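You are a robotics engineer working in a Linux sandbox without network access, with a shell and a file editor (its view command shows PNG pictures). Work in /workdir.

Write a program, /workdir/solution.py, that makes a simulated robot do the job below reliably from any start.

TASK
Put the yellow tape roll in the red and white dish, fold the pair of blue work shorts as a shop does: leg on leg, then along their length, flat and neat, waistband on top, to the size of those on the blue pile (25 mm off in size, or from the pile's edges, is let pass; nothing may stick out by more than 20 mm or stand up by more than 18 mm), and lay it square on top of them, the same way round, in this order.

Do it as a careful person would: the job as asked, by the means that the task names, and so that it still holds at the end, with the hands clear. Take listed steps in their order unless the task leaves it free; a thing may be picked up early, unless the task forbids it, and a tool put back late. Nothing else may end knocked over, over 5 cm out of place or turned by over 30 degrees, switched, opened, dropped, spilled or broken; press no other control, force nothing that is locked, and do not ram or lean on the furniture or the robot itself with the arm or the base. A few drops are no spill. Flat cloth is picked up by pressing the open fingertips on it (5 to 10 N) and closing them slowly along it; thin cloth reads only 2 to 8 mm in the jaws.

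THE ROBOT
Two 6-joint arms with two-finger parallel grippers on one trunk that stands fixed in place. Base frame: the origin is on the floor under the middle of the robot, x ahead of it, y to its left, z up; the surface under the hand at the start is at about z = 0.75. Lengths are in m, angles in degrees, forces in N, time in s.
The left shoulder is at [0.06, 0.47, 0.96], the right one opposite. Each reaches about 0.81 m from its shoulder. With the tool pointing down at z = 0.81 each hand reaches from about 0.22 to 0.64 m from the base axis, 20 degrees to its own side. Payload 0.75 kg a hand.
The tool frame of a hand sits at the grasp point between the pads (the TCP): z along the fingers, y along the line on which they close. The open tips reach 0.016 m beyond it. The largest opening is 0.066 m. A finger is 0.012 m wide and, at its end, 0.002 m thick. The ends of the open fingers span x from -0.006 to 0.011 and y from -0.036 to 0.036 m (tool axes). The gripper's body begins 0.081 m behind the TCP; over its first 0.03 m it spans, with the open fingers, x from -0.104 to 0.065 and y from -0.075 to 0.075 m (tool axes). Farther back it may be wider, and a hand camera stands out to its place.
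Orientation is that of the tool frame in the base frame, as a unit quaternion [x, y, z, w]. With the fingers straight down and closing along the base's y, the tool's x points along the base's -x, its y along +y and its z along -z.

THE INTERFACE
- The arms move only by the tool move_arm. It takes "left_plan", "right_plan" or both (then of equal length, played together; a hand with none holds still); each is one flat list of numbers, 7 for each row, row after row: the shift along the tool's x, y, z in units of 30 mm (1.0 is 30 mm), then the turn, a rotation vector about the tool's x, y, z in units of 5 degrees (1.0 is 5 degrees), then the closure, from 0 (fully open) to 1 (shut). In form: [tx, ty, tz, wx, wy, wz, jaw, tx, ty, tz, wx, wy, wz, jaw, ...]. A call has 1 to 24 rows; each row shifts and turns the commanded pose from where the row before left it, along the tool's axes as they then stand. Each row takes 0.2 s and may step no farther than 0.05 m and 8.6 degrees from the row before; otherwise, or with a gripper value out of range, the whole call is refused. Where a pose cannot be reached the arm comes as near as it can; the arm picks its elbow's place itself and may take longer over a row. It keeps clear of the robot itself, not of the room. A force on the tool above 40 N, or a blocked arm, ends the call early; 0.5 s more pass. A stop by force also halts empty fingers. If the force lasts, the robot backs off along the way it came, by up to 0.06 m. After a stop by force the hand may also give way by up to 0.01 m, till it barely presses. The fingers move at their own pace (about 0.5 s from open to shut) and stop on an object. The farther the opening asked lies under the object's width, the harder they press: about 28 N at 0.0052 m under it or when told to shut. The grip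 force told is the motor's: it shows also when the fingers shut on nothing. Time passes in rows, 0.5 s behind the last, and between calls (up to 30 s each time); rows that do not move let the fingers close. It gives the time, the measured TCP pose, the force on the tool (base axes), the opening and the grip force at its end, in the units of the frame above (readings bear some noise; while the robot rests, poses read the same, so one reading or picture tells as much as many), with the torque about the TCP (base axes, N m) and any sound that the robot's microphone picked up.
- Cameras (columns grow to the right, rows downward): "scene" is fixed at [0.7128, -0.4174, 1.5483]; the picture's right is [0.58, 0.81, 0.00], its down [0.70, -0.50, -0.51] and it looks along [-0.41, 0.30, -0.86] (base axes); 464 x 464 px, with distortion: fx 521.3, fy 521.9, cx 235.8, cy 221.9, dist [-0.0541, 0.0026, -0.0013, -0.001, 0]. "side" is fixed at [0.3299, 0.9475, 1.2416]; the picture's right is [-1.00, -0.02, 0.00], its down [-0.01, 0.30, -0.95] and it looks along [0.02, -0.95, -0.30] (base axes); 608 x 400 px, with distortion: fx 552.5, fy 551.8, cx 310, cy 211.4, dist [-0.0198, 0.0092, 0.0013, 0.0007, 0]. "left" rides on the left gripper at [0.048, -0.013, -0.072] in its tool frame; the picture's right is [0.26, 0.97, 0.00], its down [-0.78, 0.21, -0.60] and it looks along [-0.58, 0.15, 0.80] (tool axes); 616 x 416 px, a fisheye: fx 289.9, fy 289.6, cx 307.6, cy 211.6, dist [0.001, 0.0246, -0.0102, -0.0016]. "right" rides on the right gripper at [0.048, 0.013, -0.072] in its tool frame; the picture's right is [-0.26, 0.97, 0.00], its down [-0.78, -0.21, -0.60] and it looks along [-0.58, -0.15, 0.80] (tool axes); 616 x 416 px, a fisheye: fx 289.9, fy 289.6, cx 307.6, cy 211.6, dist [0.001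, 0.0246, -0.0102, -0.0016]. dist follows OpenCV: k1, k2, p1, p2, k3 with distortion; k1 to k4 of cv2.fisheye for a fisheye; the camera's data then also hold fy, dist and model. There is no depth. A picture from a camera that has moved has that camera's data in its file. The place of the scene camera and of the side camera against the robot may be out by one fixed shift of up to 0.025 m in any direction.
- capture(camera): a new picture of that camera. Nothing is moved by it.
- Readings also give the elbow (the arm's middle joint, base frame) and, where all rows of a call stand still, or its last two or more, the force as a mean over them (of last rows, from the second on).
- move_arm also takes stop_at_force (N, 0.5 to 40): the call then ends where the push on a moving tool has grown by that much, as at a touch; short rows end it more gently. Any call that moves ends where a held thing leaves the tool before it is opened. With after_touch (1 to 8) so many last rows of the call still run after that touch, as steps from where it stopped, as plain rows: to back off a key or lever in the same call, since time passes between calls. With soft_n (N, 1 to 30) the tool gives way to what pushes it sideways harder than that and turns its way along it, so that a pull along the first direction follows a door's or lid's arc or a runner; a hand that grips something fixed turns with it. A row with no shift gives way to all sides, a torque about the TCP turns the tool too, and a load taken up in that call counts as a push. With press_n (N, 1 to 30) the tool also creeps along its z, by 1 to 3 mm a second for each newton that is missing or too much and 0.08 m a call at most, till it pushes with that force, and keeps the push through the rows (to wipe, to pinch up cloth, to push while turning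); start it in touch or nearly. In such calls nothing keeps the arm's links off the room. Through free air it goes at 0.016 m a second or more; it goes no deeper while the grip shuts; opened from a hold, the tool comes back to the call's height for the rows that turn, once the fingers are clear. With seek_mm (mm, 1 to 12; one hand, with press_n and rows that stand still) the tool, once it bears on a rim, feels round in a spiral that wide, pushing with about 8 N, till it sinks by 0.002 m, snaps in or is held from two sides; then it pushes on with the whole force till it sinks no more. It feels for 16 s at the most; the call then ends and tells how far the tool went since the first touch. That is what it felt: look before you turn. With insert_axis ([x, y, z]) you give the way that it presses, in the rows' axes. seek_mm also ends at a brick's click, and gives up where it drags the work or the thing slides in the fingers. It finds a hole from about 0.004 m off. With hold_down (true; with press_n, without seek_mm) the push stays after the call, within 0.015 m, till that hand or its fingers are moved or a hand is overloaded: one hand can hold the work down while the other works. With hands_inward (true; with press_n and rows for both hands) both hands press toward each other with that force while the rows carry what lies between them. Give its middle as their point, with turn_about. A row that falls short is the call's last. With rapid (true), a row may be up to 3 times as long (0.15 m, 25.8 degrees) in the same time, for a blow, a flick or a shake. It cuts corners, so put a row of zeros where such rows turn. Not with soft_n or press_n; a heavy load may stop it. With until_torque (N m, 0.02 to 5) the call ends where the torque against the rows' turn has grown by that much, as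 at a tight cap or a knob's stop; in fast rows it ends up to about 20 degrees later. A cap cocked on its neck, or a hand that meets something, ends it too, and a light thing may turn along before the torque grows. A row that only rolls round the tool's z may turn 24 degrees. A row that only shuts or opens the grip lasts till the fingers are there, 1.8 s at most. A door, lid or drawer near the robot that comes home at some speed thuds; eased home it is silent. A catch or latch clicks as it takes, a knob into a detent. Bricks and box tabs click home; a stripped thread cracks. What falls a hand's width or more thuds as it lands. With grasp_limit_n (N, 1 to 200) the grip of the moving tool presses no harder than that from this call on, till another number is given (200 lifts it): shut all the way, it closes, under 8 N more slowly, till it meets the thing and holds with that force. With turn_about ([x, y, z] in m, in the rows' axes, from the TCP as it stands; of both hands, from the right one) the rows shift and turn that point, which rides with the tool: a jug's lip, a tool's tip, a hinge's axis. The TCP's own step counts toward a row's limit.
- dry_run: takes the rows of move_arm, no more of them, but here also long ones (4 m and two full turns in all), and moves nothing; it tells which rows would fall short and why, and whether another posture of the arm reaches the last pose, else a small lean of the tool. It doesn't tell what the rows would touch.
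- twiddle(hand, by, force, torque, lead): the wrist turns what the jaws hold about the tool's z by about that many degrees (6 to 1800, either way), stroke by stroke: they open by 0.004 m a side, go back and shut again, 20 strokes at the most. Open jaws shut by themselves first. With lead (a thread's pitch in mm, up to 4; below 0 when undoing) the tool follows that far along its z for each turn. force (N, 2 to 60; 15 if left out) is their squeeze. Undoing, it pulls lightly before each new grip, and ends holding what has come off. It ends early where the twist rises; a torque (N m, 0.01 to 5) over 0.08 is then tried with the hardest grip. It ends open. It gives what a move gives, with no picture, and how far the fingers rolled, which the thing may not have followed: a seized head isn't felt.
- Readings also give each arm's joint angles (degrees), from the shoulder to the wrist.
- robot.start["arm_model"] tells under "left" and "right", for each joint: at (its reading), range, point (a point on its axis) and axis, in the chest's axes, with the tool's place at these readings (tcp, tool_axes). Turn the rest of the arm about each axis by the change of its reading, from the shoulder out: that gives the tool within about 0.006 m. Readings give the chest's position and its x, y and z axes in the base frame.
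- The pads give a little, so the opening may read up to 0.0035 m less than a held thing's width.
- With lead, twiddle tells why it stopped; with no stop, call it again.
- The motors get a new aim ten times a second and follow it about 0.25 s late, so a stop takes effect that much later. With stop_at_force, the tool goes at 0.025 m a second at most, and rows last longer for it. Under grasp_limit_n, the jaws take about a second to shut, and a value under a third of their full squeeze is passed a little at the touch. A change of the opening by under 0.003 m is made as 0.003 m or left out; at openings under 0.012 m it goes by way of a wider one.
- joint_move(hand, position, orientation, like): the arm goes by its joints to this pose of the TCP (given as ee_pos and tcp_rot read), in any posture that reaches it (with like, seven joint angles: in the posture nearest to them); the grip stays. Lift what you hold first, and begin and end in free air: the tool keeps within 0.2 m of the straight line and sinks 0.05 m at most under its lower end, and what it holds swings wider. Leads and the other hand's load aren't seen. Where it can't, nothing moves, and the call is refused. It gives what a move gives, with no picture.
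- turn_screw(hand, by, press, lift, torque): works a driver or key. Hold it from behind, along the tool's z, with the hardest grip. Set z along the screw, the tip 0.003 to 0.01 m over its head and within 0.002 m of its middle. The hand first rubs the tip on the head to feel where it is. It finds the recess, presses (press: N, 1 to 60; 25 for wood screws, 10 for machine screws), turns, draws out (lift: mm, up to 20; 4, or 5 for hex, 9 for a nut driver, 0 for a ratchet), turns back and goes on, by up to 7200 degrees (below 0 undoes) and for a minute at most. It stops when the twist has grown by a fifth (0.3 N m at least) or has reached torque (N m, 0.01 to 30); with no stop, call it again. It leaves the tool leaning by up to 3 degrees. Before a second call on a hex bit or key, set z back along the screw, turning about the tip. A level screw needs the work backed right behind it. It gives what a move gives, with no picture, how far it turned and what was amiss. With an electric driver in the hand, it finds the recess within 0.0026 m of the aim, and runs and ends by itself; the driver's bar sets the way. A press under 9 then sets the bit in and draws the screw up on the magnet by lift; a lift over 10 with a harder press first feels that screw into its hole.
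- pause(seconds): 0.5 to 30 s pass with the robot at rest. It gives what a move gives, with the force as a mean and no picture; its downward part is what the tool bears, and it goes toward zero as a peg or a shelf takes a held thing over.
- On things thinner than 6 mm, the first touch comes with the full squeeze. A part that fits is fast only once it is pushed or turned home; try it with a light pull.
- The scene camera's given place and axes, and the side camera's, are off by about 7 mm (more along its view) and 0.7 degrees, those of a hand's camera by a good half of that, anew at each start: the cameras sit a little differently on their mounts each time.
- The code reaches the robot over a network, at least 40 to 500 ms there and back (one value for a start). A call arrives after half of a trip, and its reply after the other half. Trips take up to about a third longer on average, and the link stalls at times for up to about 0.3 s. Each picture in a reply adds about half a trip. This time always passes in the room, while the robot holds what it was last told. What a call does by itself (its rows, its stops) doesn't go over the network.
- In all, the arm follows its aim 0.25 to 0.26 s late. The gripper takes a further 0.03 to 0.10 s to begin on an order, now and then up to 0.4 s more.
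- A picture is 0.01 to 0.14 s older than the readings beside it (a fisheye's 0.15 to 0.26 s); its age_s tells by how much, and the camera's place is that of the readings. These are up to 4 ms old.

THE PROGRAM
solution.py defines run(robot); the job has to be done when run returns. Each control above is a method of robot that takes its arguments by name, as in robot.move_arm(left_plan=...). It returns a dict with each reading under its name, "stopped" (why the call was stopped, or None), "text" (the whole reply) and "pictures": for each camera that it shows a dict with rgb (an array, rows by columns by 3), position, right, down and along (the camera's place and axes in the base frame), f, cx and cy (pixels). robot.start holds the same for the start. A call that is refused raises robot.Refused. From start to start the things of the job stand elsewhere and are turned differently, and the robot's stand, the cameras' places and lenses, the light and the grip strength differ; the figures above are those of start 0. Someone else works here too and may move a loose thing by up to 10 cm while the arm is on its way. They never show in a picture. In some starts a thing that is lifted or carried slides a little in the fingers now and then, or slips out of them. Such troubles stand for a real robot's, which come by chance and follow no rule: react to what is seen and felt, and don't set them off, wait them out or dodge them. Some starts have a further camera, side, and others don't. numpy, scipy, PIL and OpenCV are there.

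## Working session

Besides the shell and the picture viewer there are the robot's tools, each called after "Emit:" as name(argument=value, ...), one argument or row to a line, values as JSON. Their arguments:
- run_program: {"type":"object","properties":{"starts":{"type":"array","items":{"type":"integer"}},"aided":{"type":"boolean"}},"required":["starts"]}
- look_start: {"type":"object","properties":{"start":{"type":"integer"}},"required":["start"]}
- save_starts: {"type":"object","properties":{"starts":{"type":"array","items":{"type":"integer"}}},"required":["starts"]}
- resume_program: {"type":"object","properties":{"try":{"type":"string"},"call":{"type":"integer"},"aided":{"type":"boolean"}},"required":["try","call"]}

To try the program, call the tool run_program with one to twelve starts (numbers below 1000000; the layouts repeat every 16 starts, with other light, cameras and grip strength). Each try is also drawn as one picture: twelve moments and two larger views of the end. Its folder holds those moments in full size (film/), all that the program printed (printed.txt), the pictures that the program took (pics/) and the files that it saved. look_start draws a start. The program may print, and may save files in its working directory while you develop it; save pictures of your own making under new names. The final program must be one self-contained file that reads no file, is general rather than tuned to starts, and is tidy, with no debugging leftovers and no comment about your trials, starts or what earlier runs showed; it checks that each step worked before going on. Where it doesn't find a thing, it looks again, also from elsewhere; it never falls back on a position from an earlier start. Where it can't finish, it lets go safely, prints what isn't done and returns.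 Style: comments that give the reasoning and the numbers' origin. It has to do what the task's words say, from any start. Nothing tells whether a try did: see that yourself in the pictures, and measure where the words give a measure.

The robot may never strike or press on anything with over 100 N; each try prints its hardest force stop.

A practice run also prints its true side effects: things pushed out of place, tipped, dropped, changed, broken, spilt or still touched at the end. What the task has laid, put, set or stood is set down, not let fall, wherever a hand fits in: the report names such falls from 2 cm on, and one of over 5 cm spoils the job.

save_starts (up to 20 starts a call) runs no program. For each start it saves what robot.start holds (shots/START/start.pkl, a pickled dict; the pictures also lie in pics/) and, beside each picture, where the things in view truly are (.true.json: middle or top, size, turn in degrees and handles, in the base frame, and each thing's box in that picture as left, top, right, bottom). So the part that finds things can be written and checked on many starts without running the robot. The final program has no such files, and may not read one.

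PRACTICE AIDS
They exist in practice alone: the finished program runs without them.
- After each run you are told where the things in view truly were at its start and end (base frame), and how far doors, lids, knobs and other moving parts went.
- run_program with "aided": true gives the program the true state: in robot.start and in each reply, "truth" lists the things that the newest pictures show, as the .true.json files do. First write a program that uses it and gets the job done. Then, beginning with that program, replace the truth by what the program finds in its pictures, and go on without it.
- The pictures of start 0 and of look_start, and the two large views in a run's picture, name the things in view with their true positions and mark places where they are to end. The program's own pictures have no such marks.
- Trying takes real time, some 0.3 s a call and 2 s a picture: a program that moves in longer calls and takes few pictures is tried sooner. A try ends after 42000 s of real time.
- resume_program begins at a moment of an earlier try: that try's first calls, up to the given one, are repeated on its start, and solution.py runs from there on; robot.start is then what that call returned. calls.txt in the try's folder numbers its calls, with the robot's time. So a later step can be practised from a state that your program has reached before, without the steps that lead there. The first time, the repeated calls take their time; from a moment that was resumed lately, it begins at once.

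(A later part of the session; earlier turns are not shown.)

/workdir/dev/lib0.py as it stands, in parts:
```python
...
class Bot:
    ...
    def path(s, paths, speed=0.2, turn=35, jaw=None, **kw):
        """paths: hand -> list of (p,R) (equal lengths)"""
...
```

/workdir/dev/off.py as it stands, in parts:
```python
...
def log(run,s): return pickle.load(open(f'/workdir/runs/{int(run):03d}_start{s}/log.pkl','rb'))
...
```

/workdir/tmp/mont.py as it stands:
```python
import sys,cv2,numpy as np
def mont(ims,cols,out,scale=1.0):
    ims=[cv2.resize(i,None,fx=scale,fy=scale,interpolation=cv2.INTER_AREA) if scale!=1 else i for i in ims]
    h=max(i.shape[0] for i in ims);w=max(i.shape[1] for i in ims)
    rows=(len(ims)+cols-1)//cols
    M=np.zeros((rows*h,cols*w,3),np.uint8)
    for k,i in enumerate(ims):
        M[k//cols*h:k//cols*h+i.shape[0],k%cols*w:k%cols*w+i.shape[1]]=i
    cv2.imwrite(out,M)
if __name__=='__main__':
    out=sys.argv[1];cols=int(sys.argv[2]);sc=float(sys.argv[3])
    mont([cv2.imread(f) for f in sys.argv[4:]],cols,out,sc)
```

```bash
cd /workdir; python3 tmp/sl.py 53 101; grep -n "pinch_fold" runs/053_start101/dbg.txt | head -1; awk '/find_strip/{f=1} f' runs/053_start101/dbg.txt | cut -c1-260 | head -90; cat runs/053_start101/printed.txt
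```

```text
== 101 L5 strength 28 twistR [-2.9 -2.2 -2.2] strip marks [[25, -318], [6, -300], [486, -179], [485, -179], [483, 11]]
  pinched w 8.8 6.4 g 20 20 gap 206 at [[204, -40], [222, -246]] moved [[44, -11], [38, -13], [-14, -1], [-17, -3]]
  carry w 8.8 6.4 g 20 20 gap 207 hem-R [188, 196] waist-R [255, 238]
  carry w 8.0 4.8 g 21 22 gap 202 hem-R [193, 220] waist-R [296, 274]
  carry w 8.0 4.8 g 20 22 gap 201 hem-R [103, 176] waist-R [257, 245]
 82 t=114.7(910) find_strip:996 move L n=9 p=[0.365 0.187 1.041] d=[ 2  2 -9] F=[-8  8 -4] w=0.0656 g=0  
 82 t=114.7(910) find_strip:996 move R n=9 p=[ 0.338 -0.211  1.055] d=[ 2 -3  5] F=[ 3  2 -4] w=0.0656 g=0  
 83 cap left find_strip:998 corners [[0.382, -0.268, 0.765], [0.356, -0.271, 0.752], [0.567, 0.177, 0.754], [0.566, 0.176, 0.768]] top 0.781 neck [0.418, 0.295, 0.765] ext [[0.567, 0.177, 0.754], [0.418, 0.295, 0.765], [0.14, -0.091, 0.736], [0.382, -0.268, 0.
 84 cap right find_strip:998 corners [[0.382, -0.268, 0.765], [0.356, -0.271, 0.752], [0.567, 0.177, 0.754], [0.566, 0.176, 0.768]] top 0.781 neck [0.418, 0.295, 0.765] ext [[0.567, 0.177, 0.754], [0.418, 0.295, 0.765], [0.14, -0.091, 0.736], [0.382, -0.268, 0
 85 cap scene find_strip:998 corners [[0.382, -0.268, 0.765], [0.356, -0.271, 0.752], [0.567, 0.177, 0.754], [0.566, 0.176, 0.768]] top 0.781 neck [0.418, 0.295, 0.765] ext [[0.567, 0.177, 0.754], [0.418, 0.295, 0.765], [0.14, -0.091, 0.736], [0.382, -0.268, 0
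    fit STRIP guess [ 0.122 -0.084] 50.1 -> [ 0.12  -0.086] 50.6 seen 1.41 left w=[-2.4  3.6  4.7] dp=[-1.  2.  1.] right w=[-3.6 -2.7 -2.7] dp=[ 2. -2. -1.] scene w=[-0.5 -0.4 -0.7] dp=[ -1. -15.   6.]
 86 t=118.3(940) approach:677 move L n=8 p=[0.285 0.053 0.793] d=[7 0 6] F=[ 1 -4  3] w=0.0656 g=0  
 86 t=118.3(940) approach:677 move R n=8 p=[ 0.446 -0.081  0.788] d=[0 2 1] F=[-12  -8   2] w=0.0656 g=0  
 87 t=119.2(948) touch:667 settle L n=1 p=[0.278 0.052 0.786] d=[ 0 -1 -1] F=[ 2 -4  4] w=0.0656 g=0  
 88 t=120.3(960) touch:668 move L n=1 p=[0.277 0.052 0.773] d=[-1 -1  2] F=[-1  2  7] w=0.0656 g=0  
 88 t=120.3(960) touch:668 move R n=1 p=[ 0.448 -0.079  0.777] d=[3 4 6] F=[-3 -2  8] w=0.0660 g=1  
 89 t=121.8(986) touch:671 grip L n=4 p=[0.277 0.051 0.772] d=[-1 -2  1] F=[-2  6 12] w=0.0656 g=0 press_n=8 
 89 t=121.8(986) touch:671 grip R n=4 p=[ 0.449 -0.079  0.776] d=[4 5 5] F=[-2 -4 13] w=0.0660 g=1 press_n=8 
 90 t=125.0(1057) pinch:682 shut L n=3 p=[0.278 0.049 0.772] d=[ 0 -4  0] F=[-4  8 11] w=0.0088 g=21 press_n=8 
 90 t=125.0(1057) pinch:682 shut R n=3 p=[ 0.449 -0.075  0.777] d=[4 8 0] F=[-4 -4 10] w=0.0068 g=21 press_n=8 
 91 t=126.0(1076) clamp:663 shut L n=1 p=[0.278 0.049 0.772] d=[ 0 -4  0] F=[-4  8 12] w=0.0088 g=21 grasp_limit_n=22.0 
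 91 t=126.0(1076) clamp:663 shut R n=1 p=[ 0.449 -0.075  0.776] d=[4 8 0] F=[ 0  0 10] w=0.0068 g=22 grasp_limit_n=22.0 
 92 t=127.3(1099) lift:686 move L n=3 p=[0.281 0.046 0.8  ] d=[ 3 -2 -1] F=[-1  3 -6] w=0.0088 g=20  
 92 t=127.3(1099) lift:686 move R n=3 p=[ 0.451 -0.07   0.803] d=[ 2  5 -4] F=[-1 -1 -6] w=0.0064 g=20  
 93 cap right pinched corners [[0.418, -0.241, 0.76], [0.39, -0.25, 0.752], [0.559, 0.166, 0.754], [0.557, 0.161, 0.772]] top 0.809 neck [0.41, 0.277, 0.773] ext [[0.559, 0.166, 0.754], [0.411, 0.279, 0.762], [0.154, -0.091, 0.749], [0.39, -0.25, 0.752]]
 94 cap left pinched corners [[0.418, -0.241, 0.76], [0.39, -0.25, 0.752], [0.559, 0.166, 0.754], [0.557, 0.161, 0.772]] top 0.809 neck [0.41, 0.277, 0.773] ext [[0.559, 0.166, 0.754], [0.411, 0.279, 0.762], [0.154, -0.091, 0.749], [0.39, -0.25, 0.752]]
 95 cap scene pinched corners [[0.418, -0.241, 0.76], [0.39, -0.25, 0.752], [0.559, 0.166, 0.754], [0.557, 0.161, 0.772]] top 0.809 neck [0.41, 0.278, 0.773] ext [[0.559, 0.166, 0.754], [0.411, 0.279, 0.762], [0.154, -0.091, 0.749], [0.39, -0.25, 0.752]]
 96 t=129.9(1132) carry:1106 move L n=4 p=[0.303 0.075 0.92 ] d=[-4 -3  0] F=[-1  1 -7] w=0.0088 g=20  
 96 t=129.9(1132) carry:1106 move R n=4 p=[ 0.467 -0.05   0.918] d=[ 5  0 -2] F=[-2 -3 -6] w=0.0064 g=20  
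 97 cap scene carry corners [[0.484, -0.151, 0.76], [0.462, -0.154, 0.752], [0.54, 0.131, 0.754], [0.536, 0.127, 0.774]] top 0.924 neck [0.397, 0.254, 0.765] ext [[0.54, 0.131, 0.754], [0.397, 0.254, 0.765], [0.228, 0.0, 0.752], [0.484, -0.151, 0.76]]
 98 cap right carry corners [[0.483, -0.151, 0.76], [0.462, -0.154, 0.752], [0.54, 0.131, 0.754], [0.536, 0.127, 0.773]] top 0.925 neck [0.397, 0.254, 0.765] ext [[0.54, 0.131, 0.754], [0.397, 0.254, 0.765], [0.228, 0.0, 0.752], [0.483, -0.151, 0.76]]
 99 t=135.4(1197) carry:1106 move L n=20 p=[0.61  0.08  1.036] d=[-1 -3 -4] F=[-8  6 -1] w=0.0080 g=21  
 99 t=135.4(1197) carry:1106 move R n=20 p=[ 0.457 -0.052  1.044] d=[-3  1  4] F=[ 0 -2 -1] w=0.0048 g=22  
100 cap scene carry corners [[0.396, -0.025, 0.863], [0.412, -0.067, 0.829], [0.512, -0.02, 0.755], [0.549, -0.052, 0.785]] top 1.049 neck [0.68, 0.041, 0.785] ext [[0.681, 0.032, 0.789], [0.607, 0.118, 0.821], [0.396, -0.025, 0.863], [0.416, -0.068, 0.856]]
101 cap right carry corners [[0.397, -0.024, 0.863], [0.412, -0.067, 0.829], [0.518, -0.028, 0.755], [0.553, -0.059, 0.787]] top 1.049 neck [0.686, 0.033, 0.787] ext [[0.687, 0.023, 0.792], [0.639, 0.108, 1.005], [0.397, -0.024, 0.863], [0.414, -0.068, 0.842]]
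102 t=139.7(1249) carry:1106 move L n=14 p=[0.431 0.278 0.802] d=[ 1 -5  7] F=[11 -5 -4] w=0.0080 g=20  
102 t=139.7(1249) carry:1106 move R n=14 p=[0.283 0.143 0.798] d=[ 6 -3  3] F=[ -5 -17   4] w=0.0048 g=22  
103 cap scene carry corners [[0.314, 0.057, 0.751], [0.347, -0.014, 0.752], [0.484, -0.01, 0.753], [0.482, 0.0, 0.79]] top 0.805 neck [0.621, 0.11, 0.776] ext [[0.622, 0.111, 0.767], [0.431, 0.305, 0.77], [0.238, 0.14, 0.764], [0.347, -0.014, 0.752]]
104 cap right carry corners [[0.314, 0.057, 0.751], [0.347, -0.014, 0.752], [0.484, -0.01, 0.753], [0.482, 0.0, 0.79]] top 0.805 neck [0.621, 0.11, 0.776] ext [[0.622, 0.111, 0.767], [0.431, 0.305, 0.77], [0.238, 0.14, 0.764], [0.347, -0.014, 0.752]]
105 t=141.4(1278) fold_along_length:1114 grip R n=1 p=[0.281 0.146 0.8  ] d=[1 2 3] F=[ -6 -19   2] w=0.0328 g=0  
106 t=143.4(1309) fold_along_length:1115 move R n=5 p=[0.296 0.129 0.925] d=[-4  3 -5] F=[ 7 19  1] w=0.0328 g=0  
107 t=145.5(1336) check_fold:1091 move R n=7 p=[ 0.417 -0.101  1.053] d=[-3 -1  3] F=[-1 -1 -5] w=0.0660 g=0  
108 cap right check_fold:1092 corners [[0.314, 0.056, 0.751], [0.347, -0.015, 0.752], [0.484, -0.01, 0.753], [0.482, -0.001, 0.788]] top 0.805 neck [0.62, 0.111, 0.777] ext [[0.622, 0.112, 0.767], [0.431, 0.305, 0.771], [0.229, 0.14, 0.762], [0.347, -0.015, 0.
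109 cap scene check_fold:1092 corners [[0.314, 0.056, 0.751], [0.347, -0.015, 0.752], [0.484, -0.01, 0.753], [0.482, -0.001, 0.788]] top 0.805 neck [0.62, 0.111, 0.777] ext [[0.622, 0.112, 0.767], [0.431, 0.305, 0.771], [0.229, 0.14, 0.762], [0.347, -0.015, 0.
    fit BAND_CORNER guess [0.45  0.317] -51.8 -> [0.431 0.314] -48.2 seen 0.30 right w=[-2.8 -1.9 -1.9] dp=[0. 0. 0.] scene w=[-0.5 -0.4 -0.7] dp=[ -0. -16.   4.]
110 t=149.8(1391) draw_onto_pile:1195 move L n=14 p=[0.528 0.491 0.89 ] d=[-6 -1 -6] F=[-13  -3  -2] w=0.0072 g=21  
111 cap left tow corners [[0.375, 0.283, 0.751], [0.413, 0.212, 0.753], [0.549, 0.22, 0.753], [0.555, 0.247, 0.795]] top 0.886 neck [0.698, 0.339, 0.764] ext [[0.698, 0.339, 0.764], [0.543, 0.505, 0.88], [0.304, 0.373, 0.792], [0.413, 0.212, 0.753]]
112 cap side tow corners [[0.375, 0.283, 0.751], [0.413, 0.212, 0.753], [0.549, 0.22, 0.753], [0.555, 0.247, 0.795]] top 0.886 neck [0.698, 0.339, 0.763] ext [[0.698, 0.339, 0.763], [0.543, 0.505, 0.88], [0.304, 0.373, 0.792], [0.413, 0.212, 0.753]]
113 t=152.4(1423) draw_onto_pile:1195 move L n=6 p=[0.508 0.503 0.913] d=[ 263 -126   80] F=[12 -1 -3] w=0.0072 g=22  
114 cap left tow corners [[0.391, 0.289, 0.751], [0.442, 0.225, 0.754], [0.575, 0.256, 0.753], [0.576, 0.284, 0.795]] top 0.909 neck [0.699, 0.401, 0.765] ext [[0.699, 0.401, 0.765], [0.52, 0.519, 0.903], [0.306, 0.37, 0.788], [0.442, 0.225, 0.754]]
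115 cap side tow corners [[0.391, 0.289, 0.751], [0.442, 0.225, 0.754], [0.575, 0.256, 0.753], [0.576, 0.284, 0.795]] top 0.909 neck [0.699, 0.401, 0.765] ext [[0.699, 0.401, 0.765], [0.52, 0.519, 0.903], [0.306, 0.37, 0.788], [0.442, 0.225, 0.754]]
116 t=155.0(1454) draw_onto_pile:1195 move L n=6 p=[0.461 0.522 0.915] d=[ 215 -108   82] F=[13  0 -2] w=0.0072 g=22  
117 cap left tow corners [[0.407, 0.287, 0.751], [0.472, 0.235, 0.754], [0.596, 0.302, 0.753], [0.589, 0.328, 0.795]] top 0.91 neck [0.673, 0.475, 0.768] ext [[0.673, 0.475, 0.768], [0.466, 0.539, 0.904], [0.304, 0.353, 0.769], [0.472, 0.235, 0.754]]
118 cap side tow corners [[0.407, 0.287, 0.751], [0.472, 0.235, 0.754], [0.596, 0.302, 0.753], [0.589, 0.328, 0.795]] top 0.91 neck [0.673, 0.475, 0.768] ext [[0.673, 0.475, 0.768], [0.466, 0.539, 0.904], [0.304, 0.353, 0.769], [0.472, 0.235, 0.754]]
119 t=157.6(1489) draw_onto_pile:1195 move L n=6 p=[0.415 0.542 0.915] d=[169 -87  82] F=[12  0 -1] w=0.0076 g=23  
120 cap left tow corners [[0.421, 0.293, 0.751], [0.498, 0.256, 0.755], [0.605, 0.353, 0.753], [0.591, 0.382, 0.796]] top 0.911 neck [0.632, 0.543, 0.766] ext [[0.632, 0.543, 0.766], [0.417, 0.558, 0.903], [0.308, 0.34, 0.764], [0.498, 0.256, 0.755]]
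121 cap side tow corners [[0.421, 0.293, 0.751], [0.498, 0.256, 0.755], [0.605, 0.353, 0.753], [0.591, 0.382, 0.796]] top 0.911 neck [0.632, 0.543, 0.766] ext [[0.632, 0.543, 0.766], [0.416, 0.558, 0.903], [0.308, 0.34, 0.764], [0.498, 0.256, 0.755]]
122 t=160.2(1524) draw_onto_pile:1195 move L n=6 p=[0.377 0.557 0.901] d=[131 -73  68] F=[10  1 -2] w=0.0076 g=23  
123 cap left tow corners [[0.426, 0.299, 0.751], [0.507, 0.27, 0.755], [0.603, 0.381, 0.753], [0.583, 0.412, 0.796]] top 0.896 neck [0.594, 0.578, 0.758] ext [[0.507, 0.27, 0.755], [0.596, 0.576, 0.767], [0.376, 0.571, 0.888], [0.307, 0.337, 0.771]]
124 cap side tow corners [[0.426, 0.299, 0.751], [0.507, 0.27, 0.754], [0.603, 0.382, 0.753], [0.583, 0.413, 0.796]] top 0.896 neck [0.594, 0.578, 0.758] ext [[0.507, 0.27, 0.754], [0.597, 0.576, 0.767], [0.375, 0.572, 0.888], [0.307, 0.336, 0.772]]
125 t=162.8(1567) draw_onto_pile:1195 move L n=6 p=[0.344 0.57  0.87 ] d=[ 98 -60  37] F=[ 9  2 -1] w=0.0076 g=23  
126 cap left tow corners [[0.429, 0.303, 0.751], [0.512, 0.283, 0.755], [0.595, 0.399, 0.753], [0.574, 0.43, 0.796]] top 0.865 neck [0.576, 0.594, 0.759] ext [[0.512, 0.283, 0.755], [0.578, 0.593, 0.769], [0.343, 0.585, 0.858], [0.305, 0.332, 0.768]]
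127 cap side tow corners [[0.429, 0.303, 0.751], [0.512, 0.283, 0.755], [0.595, 0.399, 0.753], [0.574, 0.43, 0.795]] top 0.865 neck [0.576, 0.594, 0.759] ext [[0.512, 0.283, 0.755], [0.578, 0.594, 0.77], [0.343, 0.585, 0.858], [0.305, 0.332, 0.768]]
128 t=165.4(1611) draw_onto_pile:1195 move L n=6 p=[0.301 0.588 0.858] d=[ 56 -42  25] F=[10  1 -3] w=0.0076 g=23  
129 cap left tow corners [[0.425, 0.325, 0.751], [0.508, 0.316, 0.753], [0.57, 0.434, 0.753], [0.555, 0.46, 0.794]] top 0.853 neck [0.538, 0.626, 0.765] ext [[0.508, 0.316, 0.753], [0.541, 0.626, 0.775], [0.303, 0.601, 0.847], [0.298, 0.333, 0.775]]
130 cap side tow corners [[0.425, 0.325, 0.751], [0.508, 0.316, 0.753], [0.57, 0.434, 0.753], [0.555, 0.46, 0.794]] top 0.853 neck [0.538, 0.626, 0.765] ext [[0.508, 0.316, 0.753], [0.54, 0.626, 0.775], [0.302, 0.601, 0.847], [0.298, 0.333, 0.775]]
131 t=168.0(1671) draw_onto_pile:1195 move L n=6 p=[0.269 0.608 0.845] d=[ 23 -21  12] F=[ 3 -2  5] w=0.0080 g=23  
132 cap left tow corners [[0.41, 0.349, 0.751], [0.486, 0.34, 0.752], [0.547, 0.459, 0.752], [0.533, 0.483, 0.805]] top 0.84 neck [0.514, 0.649, 0.781] ext [[0.486, 0.34, 0.752], [0.515, 0.651, 0.791], [0.27, 0.622, 0.835], [0.28, 0.346, 0.786]]
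133 cap side tow corners [[0.41, 0.349, 0.751], [0.486, 0.34, 0.752], [0.547, 0.459, 0.752], [0.533, 0.483, 0.806]] top 0.84 neck [0.514, 0.649, 0.781] ext [[0.486, 0.34, 0.752], [0.515, 0.651, 0.791], [0.27, 0.622, 0.835], [0.28, 0.346, 0.786]]
134 t=170.0(1720) draw_onto_pile:1195 move L n=3 p=[0.254 0.623 0.834] d=[ 8 -6  1] F=[ 3 -1  5] w=0.0080 g=23  
135 cap left tow corners [[0.398, 0.363, 0.752], [0.469, 0.351, 0.753], [0.535, 0.469, 0.753], [0.517, 0.498, 0.819]] top 0.829 neck [0.504, 0.661, 0.786] ext [[0.469, 0.351, 0.753], [0.503, 0.662, 0.797], [0.256, 0.637, 0.823], [0.262, 0.358, 0.791]]
136 cap side tow corners [[0.398, 0.363, 0.752], [0.469, 0.351, 0.753], [0.535, 0.469, 0.753], [0.517, 0.498, 0.819]] top 0.829 neck [0.504, 0.661, 0.787] ext [[0.469, 0.351, 0.753], [0.503, 0.662, 0.797], [0.256, 0.637, 0.823], [0.262, 0.358, 0.791]]
137 cap left follow_pile:1172 corners [[0.398, 0.363, 0.752], [0.469, 0.351, 0.753], [0.535, 0.469, 0.753], [0.517, 0.498, 0.819]] top 0.829 neck [0.504, 0.661, 0.787] ext [[0.469, 0.351, 0.753], [0.503, 0.663, 0.797], [0.256, 0.637, 0.823], [0.262, 0.358, 0.7
    fit PILE_CORNER guess [0.206 0.683] 2.2 -> [0.207 0.683] 2.1 seen 0.23 left w=[-3.6  1.5  4.9] dp=[-0.  0. -0.]
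138 t=172.3(1766) draw_onto_pile:1199 move L n=2 p=[0.233 0.645 0.823] d=[ 1 -1  1] F=[ 4 -1  6] w=0.0080 g=23  
139 t=173.4(1785) draw_onto_pile:1201 grip L n=1 p=[0.232 0.646 0.822] d=[-1  1 -1] F=[1 1 3] w=0.0328 g=0  
140 t=174.8(1807) draw_onto_pile:1202 move L n=3 p=[0.228 0.647 0.886] d=[-4  1 -1] F=[-1  0 -8] w=0.0328 g=0  
141 t=177.7(1809) pat:1210 move L n=11 p=[0.239 0.635 0.864] d=[3 2 1] F=[0 3 6] w=0.0596 g=0  
142 t=179.4(1829) pat:1211 move L n=5 p=[0.238 0.632 0.804] d=[1 0 1] F=[2 2 7] w=0.0596 g=0  
143 t=180.6(1858) pat:1212 grip L n=2 p=[0.237 0.632 0.804] d=[1 0 1] F=[2 1 7] w=0.0596 g=0  
144 t=181.7(1885) pat:1213 move L n=2 p=[0.235 0.629 0.862] d=[-1 -4 -1] F=[-2 -1 -7] w=0.0596 g=0  
145 t=183.1(1888) pat:1210 move L n=1 p=[0.231 0.636 0.863] d=[-2 -2  0] F=[-2 -2 -4] w=0.0280 g=0  
146 t=184.8(1901) pat:1211 move L n=5 p=[0.236 0.641 0.805] d=[4 3 2] F=[2 2 7] w=0.0252 g=0  
147 t=186.0(1923) pat:1212 grip L n=2 p=[0.236 0.641 0.805] d=[4 3 2] F=[2 2 6] w=0.0252 g=0  
148 t=187.1(1943) pat:1213 move L n=2 p=[0.233 0.639 0.862] d=[ 1  2 -1] F=[-1  0 -7] w=0.0252 g=0  
149 t=188.4(1945) pat:1210 move L n=3 p=[0.246 0.547 0.868] d=[4 5 5] F=[ 8  4 -2] w=0.0600 g=0  
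150 t=190.3(1958) pat:1211 move L n=6 p=[0.244 0.544 0.804] d=[2 2 1] F=[ 0 -1 18] w=0.0600 g=0  
151 t=191.5(1983) pat:1212 grip L n=2 p=[0.244 0.544 0.804] d=[1 2 1] F=[-2  1 18] w=0.0600 g=1  
152 t=192.6(2005) pat:1213 move L n=2 p=[0.239 0.543 0.861] d=[-3  0 -2] F=[-2  1 -7] w=0.0600 g=0  
153 t=193.8(2006) pat:1210 move L n=2 p=[0.252 0.452 0.864] d=[-1  4  1] F=[-2  1  1] w=0.0600 g=0  
154 t=195.5(2019) pat:1211 move L n=5 p=[0.255 0.446 0.803] d=[ 2 -2  1] F=[-2 -2 21] w=0.0600 g=0  
155 t=196.6(2039) pat:1212 grip L n=2 p=[0.255 0.446 0.803] d=[ 2 -2  1] F=[-2 -2 23] w=0.0600 g=0  
156 t=197.7(2058) pat:1213 move L n=2 p=[0.248 0.448 0.856] d=[-4 -1 -6] F=[-1  0 -8] w=0.0600 g=0  
157 t=198.7(2060) pat:1210 move L n=1 p=[0.248 0.448 0.862] d=[-2  0  0] F=[ 0  2 -8] w=0.0364 g=0  
158 t=200.4(2068) pat:1211 move L n=5 p=[0.255 0.447 0.805] d=[ 5 -1  3] F=[ 2 -2  6] w=0.0252 g=0  
The tape roll is in the dish and the shorts lie folded on the pile.
```

View /workdir/runs/053_start101/film.png

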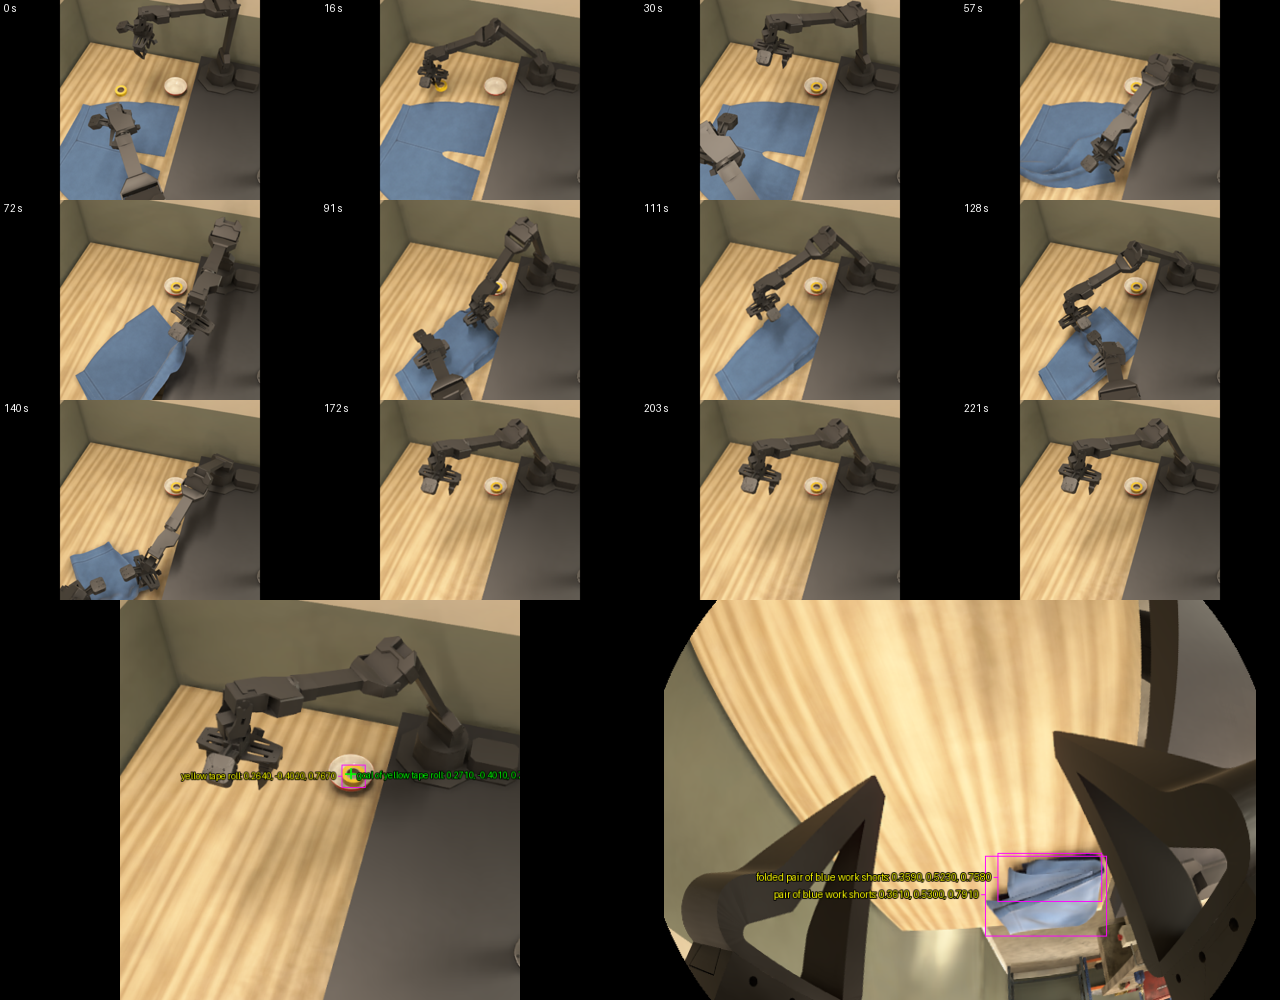

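```bash
cd /workdir; sed -n 85,92p runs/052_start196/calls.txt | cut -c1-250; ls runs | cut -c1-3 | uniq -c | tr '\n' ' '; ls runs/*/log.pkl | cut -c6-8 | uniq -c | tr '\n' ' '
```

```text
85 109.2 s capture
86 111.7 s move_arm
87 112.6 s move_arm
88 113.4 s move_arm
89 114.8 s move_arm
90 117.8 s move_arm
91 118.6 s move_arm
92 119.8 s move_arm
      1 002       1 003       1 004       3 005       7 006       6 007      12 008      12 009      12 010       1 011       1 012      10 013      12 014       6 015      12 016      12 017      12 018      12 019       1 020      12 021       1 022       1 023       1 024       1 025       1 026      12 027       8 028      12 029      12 030      12 031       1 032       1 033      12 034      12 035       1 036       1 037       1 038       1 039       1 040       1 041       1 042       1 043      12 044       1 045       1 046       1 047       1 048       1 049       1 050       1 051      12 052      12 053       1 003       1 004       3 005       7 006       6 007      12 008      12 009      12 010      10 013      12 014       6 015      12 016      12 017      12 018      12 019       1 020      12 021       1 022       1 023       1 024       1 025       1 026      12 027       8 028      12 029      12 030      12 031       1 032       1 033      12 034       1 036       1 037       1 038       1 039       1 040       1 041       1 042       1 043       1 045       1 046       1 047       1 048       1 049       1 050       1 051      12 053 
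```

```bash
cd /workdir; python3 tmp/sl.py 53 | cut -c1-200; cat dev/g10.py; cat dev/off.py
```

```text
== 101 L5 strength 28 twistR [-2.9 -2.2 -2.2] strip marks [[25, -318], [6, -300], [486, -179], [485, -179], [483, 11]]
  pinched w 8.8 6.4 g 20 20 gap 206 at [[204, -40], [222, -246]] moved [[44, -11], [38, -13], [-14, -1], [-17, -3]]
  carry w 8.8 6.4 g 20 20 gap 207 hem-R [188, 196] waist-R [255, 238]
  carry w 8.0 4.8 g 21 22 gap 202 hem-R [193, 220] waist-R [296, 274]
  carry w 8.0 4.8 g 20 22 gap 201 hem-R [103, 176] waist-R [257, 245]
== 104 L8 strength 34 twistR [ 1.9 -0.1  2.3] strip marks [[16, -305], [4, -312], [484, -196], [475, -182], [483, 1]]
  pinched w 6.4 6.4 g 22 22 gap 202 at [[201, -47], [223, -248]] moved [[37, -7], [38, -10], [-17, 13], [-21, 12]]
  carry w 6.4 6.4 g 22 23 gap 196 hem-R [191, 209] waist-R [252, 237]
  carry w 6.2 5.9 g 21 21 gap 198 hem-R [205, 226] waist-R [278, 263]
  carry w 6.2 5.9 g 21 20 gap 200 hem-R [153, 191] waist-R [254, 245]
== 118 L6 strength 32 twistR [4.5 1.3 1.1] strip marks [[0, -304], [-1, -299], [477, -175], [468, -191], [474, -10]]
  pinched w 8.9 7.2 g 22 26 gap 215 at [[206, -36], [207, -250]] moved [[32, -2], [27, 1], [-15, 9], [-23, 0]]
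  carry w 8.9 7.2 g 22 25 gap 212 hem-R [186, 187] waist-R [252, 236]
  carry w 7.2 6.5 g 22 24 gap 207 hem-R [205, 215] waist-R [292, 257]
  carry w 6.7 6.5 g 27 24 gap 208 hem-R [113, 161] waist-R [269, 241]
== 125 L13 strength 33 twistR [ 3.5  0.9 -0.6] strip marks [[12, -302], [3, -309], [481, -184], [471, -180], [476, 9]]
  pinched w 7.5 7.7 g 24 18 gap 212 at [[207, -36], [212, -248]] moved [[29, 2], [28, -3], [-12, 11], [-21, 7]]
  carry w 7.5 7.7 g 23 18 gap 208 hem-R [175, 193] waist-R [251, 232]
  carry w 6.8 6.6 g 22 19 gap 208 hem-R [201, 221] waist-R [292, 264]
  carry w 5.9 6.6 g 28 19 gap 206 hem-R [149, 181] waist-R [270, 248]
== 180 L4 strength 22 twistR [-3.6 -0.5  2.1] strip marks [[25, -327], [5, -321], [483, -195], [488, -188], [480, 0]]
  pinched w 7.3 9.5 g 19 22 gap 209 at [[207, -40], [224, -248]] moved [[42, -3], [39, -5], [-11, 21], [-17, 24]]
  carry w 7.3 9.4 g 19 22 gap 203 hem-R [185, 197] waist-R [248, 240]
  carry w 6.8 8.2 g 18 22 gap 206 hem-R [200, 344] waist-R [373, 291]
  carry w 6.5 8.1 g 17 22 gap 205 hem-R [137, 239] waist-R [389, 267]
== 193 L1 strength 33 twistR [4.7 0.6 5.3] strip marks [[23, -313], [1, -305], [481, -191], [477, -184], [482, 3]]
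  pinched w 7.8 3.8 g 23 20 gap 209 at [[206, -37], [219, -246]] moved [[38, -1], [24, 1], [-18, 26], [-19, 24]]
  pinched w 7.7 6.9 g 22 26 gap 208 at [[204, -40], [213, -247]] moved [[34, 3], [19, 11], [-32, 14], [-34, 12]]
  carry w 7.7 6.9 g 22 26 gap 204 hem-R [181, 195] waist-R [238, 229]
  carry w 6.9 6.6 g 25 25 gap 200 hem-R [192, 227] waist-R [261, 249]
  carry w 6.9 6.6 g 25 26 gap 198 hem-R [132, 182] waist-R [237, 236]
== 196 L4 strength 33 twistR [-3.4 -0.8  2.2] strip marks [[22, -321], [9, -322], [485, -191], [482, -189], [479, 2]]
  pinched w 7.0 9.3 g 26 19 gap 213 at [[206, -37], [222, -249]] moved [[47, -7], [48, -7], [-13, 22], [-20, 17]]
  carry w 7.0 9.3 g 26 19 gap 211 hem-R [176, 189] waist-R [256, 239]
  carry w 6.4 8.7 g 25 19 gap 207 hem-R [198, 327] waist-R [366, 290]
  carry w 6.4 8.7 g 24 18 gap 207 hem-R [126, 209] waist-R [331, 265]
== 203 L11 strength 26 twistR [ 0.9  0.8 -1.2] strip marks [[13, -314], [-1, -317], [478, -195], [475, -185], [475, 1]]
  pinched w 8.0 6.2 g 20 19 gap 208 at [[207, -39], [222, -247]] moved [[38, -1], [39, 1], [-20, 7], [-23, 5]]
  carry w 8.0 6.2 g 20 19 gap 204 hem-R [180, 193] waist-R [240, 231]
  carry w 7.4 5.8 g 20 24 gap 202 hem-R [207, 219] waist-R [278, 262]
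  carry w 7.2 5.8 g 19 24 gap 204 hem-R [141, 179] waist-R [249, 247]
== 212 L4 strength 34 twistR [-3.8 -0.6  1.7] strip marks [[19, -317], [7, -317], [485, -189], [480, -190], [480, 0]]
  pinched w 7.5 7.9 g 20 18 gap 213 at [[205, -36], [222, -249]] moved [[38, 7], [32, -1], [-18, 19], [-20, 18]]
  carry w 7.4 7.8 g 19 18 gap 209 hem-R [180, 195] waist-R [251, 240]
  carry w 6.8 6.0 g 18 17 gap 208 hem-R [198, 225] waist-R [299, 279]
  carry w 6.5 5.9 g 19 19 gap 206 hem-R [117, 182] waist-R [271, 260]
== 228 L4 strength 24 twistR [-3.6 -0.8  1.7] strip marks [[28, -322], [14, -317], [487, -179], [485, -185], [480, 7]]
  pinched w 6.8 8.7 g 20 17 gap 214 at [[204, -36], [223, -249]] moved [[29, 10], [17, 6], [-19, 25], [-23, 22]]
  carry w 6.8 8.4 g 20 18 gap 211 hem-R [189, 210] waist-R [262, 250]
  carry w 6.5 3.4 g 19 24 gap 210 hem-R [197, 327] waist-R [353, 292]
  carry w 6.1 3.4 g 18 24 gap 210 hem-R [138, 217] waist-R [327, 262]
== 244 L4 strength 22 twistR [-3.1 -0.8  2. ] strip marks [[22, -322], [6, -319], [482, -188], [482, -186], [477, 4]]
  pinched w 7.7 9.6 g 16 14 gap 211 at [[209, -37], [222, -248]] moved [[37, 7], [33, 4], [-18, 19], [-20, 17]]
  carry w 7.7 9.0 g 16 17 gap 208 hem-R [180, 194] waist-R [244, 235]
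  carry w 7.1 5.9 g 18 17 gap 205 hem-R [198, 226] waist-R [298, 283]
  carry w 6.8 5.9 g 18 17 gap 206 hem-R [138, 186] waist-R [271, 263]
== 260 L4 strength 33 twistR [-3.9 -0.5  1.2] strip marks [[20, -322], [14, -313], [488, -178], [483, -188], [479, 5]]
  pinched w 7.3 8.3 g 25 18 gap 214 at [[205, -36], [222, -250]] moved [[42, -2], [41, -6], [-16, 23], [-19, 19]]
  carry w 7.3 8.3 g 24 19 gap 210 hem-R [179, 187] waist-R [260, 243]
  carry w 6.6 6.9 g 22 19 gap 206 hem-R [195, 209] waist-R [312, 283]
  carry w 6.3 6.9 g 21 19 gap 211 hem-R [110, 170] waist-R [283, 263]

def _body(robot):
    global pinch_fold, fold_poses
    robot.start = dict(robot.start, pictures={})
    arms = Arms(robot); arms.strength = 26
    strip = Frame((0.1345, -0.0666), 51.1)
    for h, p, t in (('left', (0.3684, 0.2035, 1.0454), (-0.0015, -0.0227, -0.0126)), ('right', (0.3461, -0.1947, 1.0572), (-0.0801, -0.079, 0.0472))):
        arms.twists[h] = [(np.array(p), np.array(t), np.radians([0.7] * 3))]
        arms.opening[h] = 0.0; arms.lead[h] = 1.0
    pinch_fold = lambda *a: None
    if OLD:
        _fp = fold_poses
        fold_poses = lambda frame, u, height, span: _fp(frame, u, height, 0.21 + (CARRY_SLACK if height > 0.9 else 0))
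    pile = Frame(np.array((0.386, 0.521)) + turned([-0.139, 0.1585], 1), 1)
    def state(frame):
        o = _T['pair of blue work shorts']; print(np.round(1000 * frame.to_own([q[:2] for q in o['own_corners'] + [o['neck']]])).astype(int).tolist(), o['top_z'], np.round(1000 * frame.to_own([q[:2] for q in o.get('corners', [])])).astype(int).tolist())
    top = fold_along_length(arms, strip); state(LAID)
    try: lay_on_pile(arms, pile, top); print('passed')
    except Failed as e: print('failed', e)
    state(pile); snap(arms, 'end', 'scene', 'right')
run = _wrap_run(_body)
OLD = True
"""offline helpers: load the program's vision on logged pictures"""
import sys,pickle,glob,json,numpy as np,cv2,time
exec(open('/workdir/src/a_base.py').read()+open('/workdir/src/b_vision.py').read())
np.set_printoptions(precision=1,suppress=True,linewidth=200)
def log(run,s): return pickle.load(open(f'/workdir/runs/{int(run):03d}_start{s}/log.pkl','rb'))
def starts(run): return sorted(int(d.split('start')[1]) for d in glob.glob(f'/workdir/runs/{int(run):03d}_start*'))
def entry(L,cam,tag): return [e for e in L if e[0]==f'cap {cam} {tag}'][-1]
def view(L,cam,tag,error=np.zeros(6),sd=4.0):
    r=entry(L,cam,tag)[1]; st=r['state']
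    if cam in HANDS: return View(cam,r['pictures'][cam],error,[np.radians(sd)]*3+[0.004]*3,(np.array(st[cam+'_ee_pos']),Rotation.from_quat(st[cam+'_tcp_rot']).as_matrix()),st[cam+'_gripper_width'])
    return View(cam,r['pictures'][cam],error,[np.radians(0.8)]*3+[0.015]*3)
def truths(L,name): return [o for e in L for o in e[1].get('truth',[]) if o['name']==name]
def pile_truth(L):
    o=max(truths(L,'folded pair of blue work shorts'),key=lambda o:o['centre'][2]); a=o['yaw_deg' if 'yaw_deg' in o else [k for k in o if 'turn' in k or 'yaw' in k][0]]+90
    return Frame(np.array(o['centre'][:2])+turned([-0.139,0.1585],a),a)
```

```bash
cd /workdir; tail -8 runs/053_start101/dbg.txt | cut -c1-330; cat > tmp/tw.py <<'E'
import sys; sys.path.insert(0,'dev'); sys.path.insert(0,'tmp')
from off import *
from mont import mont
run,s=int(sys.argv[1]),int(sys.argv[2]); L=log(run,s); ims=[]
for e in L:
    if e[0] in('cap side tow','cap side end'):
        im=e[1]['pictures']['side']['rgb'][60:400,0:480,::-1].copy(); ims.append(np.clip(255*(im/255.)**0.75,0,255).astype(np.uint8))
for e in L:
    if e[0] in('cap left end','cap scene check_fold:1092','cap right check_fold:1092'):
        im=e[1]['pictures'][e[0].split()[1]]['rgb'][...,::-1].copy(); ims.append(cv2.resize(im,(480,340)))
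print(len(ims)); mont(ims[-12:],3,'tmp/m.png')
E
python3 tmp/tw.py 53 101
```

```text
167 t=215.4(2273) pat:1212 grip L n=2 p=[0.47  0.678 0.805] d=[4 2 7] F=[ 2  1 10] w=0.0404 g=1  
168 t=216.5(2295) pat:1213 move L n=2 p=[0.465 0.675 0.856] d=[-1 -1 -2] F=[-1 -1 -5] w=0.0404 g=0  
169 t=219.6(2299) check_pile:1218 move L n=11 p=[0.351 0.646 1.102] d=[0 1 2] F=[ 2  0 -4] w=0.0660 g=0  
170 cap left check_pile:1219 corners [[0.394, 0.365, 0.752], [0.447, 0.371, 0.757], [0.524, 0.486, 0.774], [0.496, 0.513, 0.82]] top 0.82 neck [0.487, 0.681, 0.788] ext [[0.447, 0.371, 0.757], [0.485, 0.684, 0.797], [0.236, 0.654, 0.795], [0.237, 0.379, 0.784]]
    fit HEAP guess [0.206 0.68 ] 6.2 -> [0.201 0.677] 5.9 seen 0.83 left w=[-4.6  0.7  5.2] dp=[0. 0. 2.]
171 cap left end corners [[0.394, 0.365, 0.752], [0.447, 0.371, 0.757], [0.524, 0.486, 0.774], [0.496, 0.513, 0.82]] top 0.82 neck [0.487, 0.681, 0.788] ext [[0.447, 0.371, 0.757], [0.485, 0.684, 0.797], [0.236, 0.654, 0.795], [0.237, 0.379, 0.784]]
172 cap scene end corners [[0.394, 0.365, 0.752], [0.447, 0.371, 0.757], [0.524, 0.486, 0.774], [0.496, 0.513, 0.82]] top 0.82 neck [0.487, 0.681, 0.788] ext [[0.447, 0.371, 0.757], [0.485, 0.684, 0.797], [0.236, 0.654, 0.795], [0.237, 0.379, 0.784]]
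173 cap side end corners [[0.394, 0.365, 0.752], [0.447, 0.371, 0.757], [0.524, 0.486, 0.774], [0.496, 0.513, 0.82]] top 0.82 neck [0.487, 0.681, 0.788] ext [[0.447, 0.371, 0.757], [0.485, 0.684, 0.797], [0.236, 0.654, 0.795], [0.237, 0.379, 0.784]]
13
```

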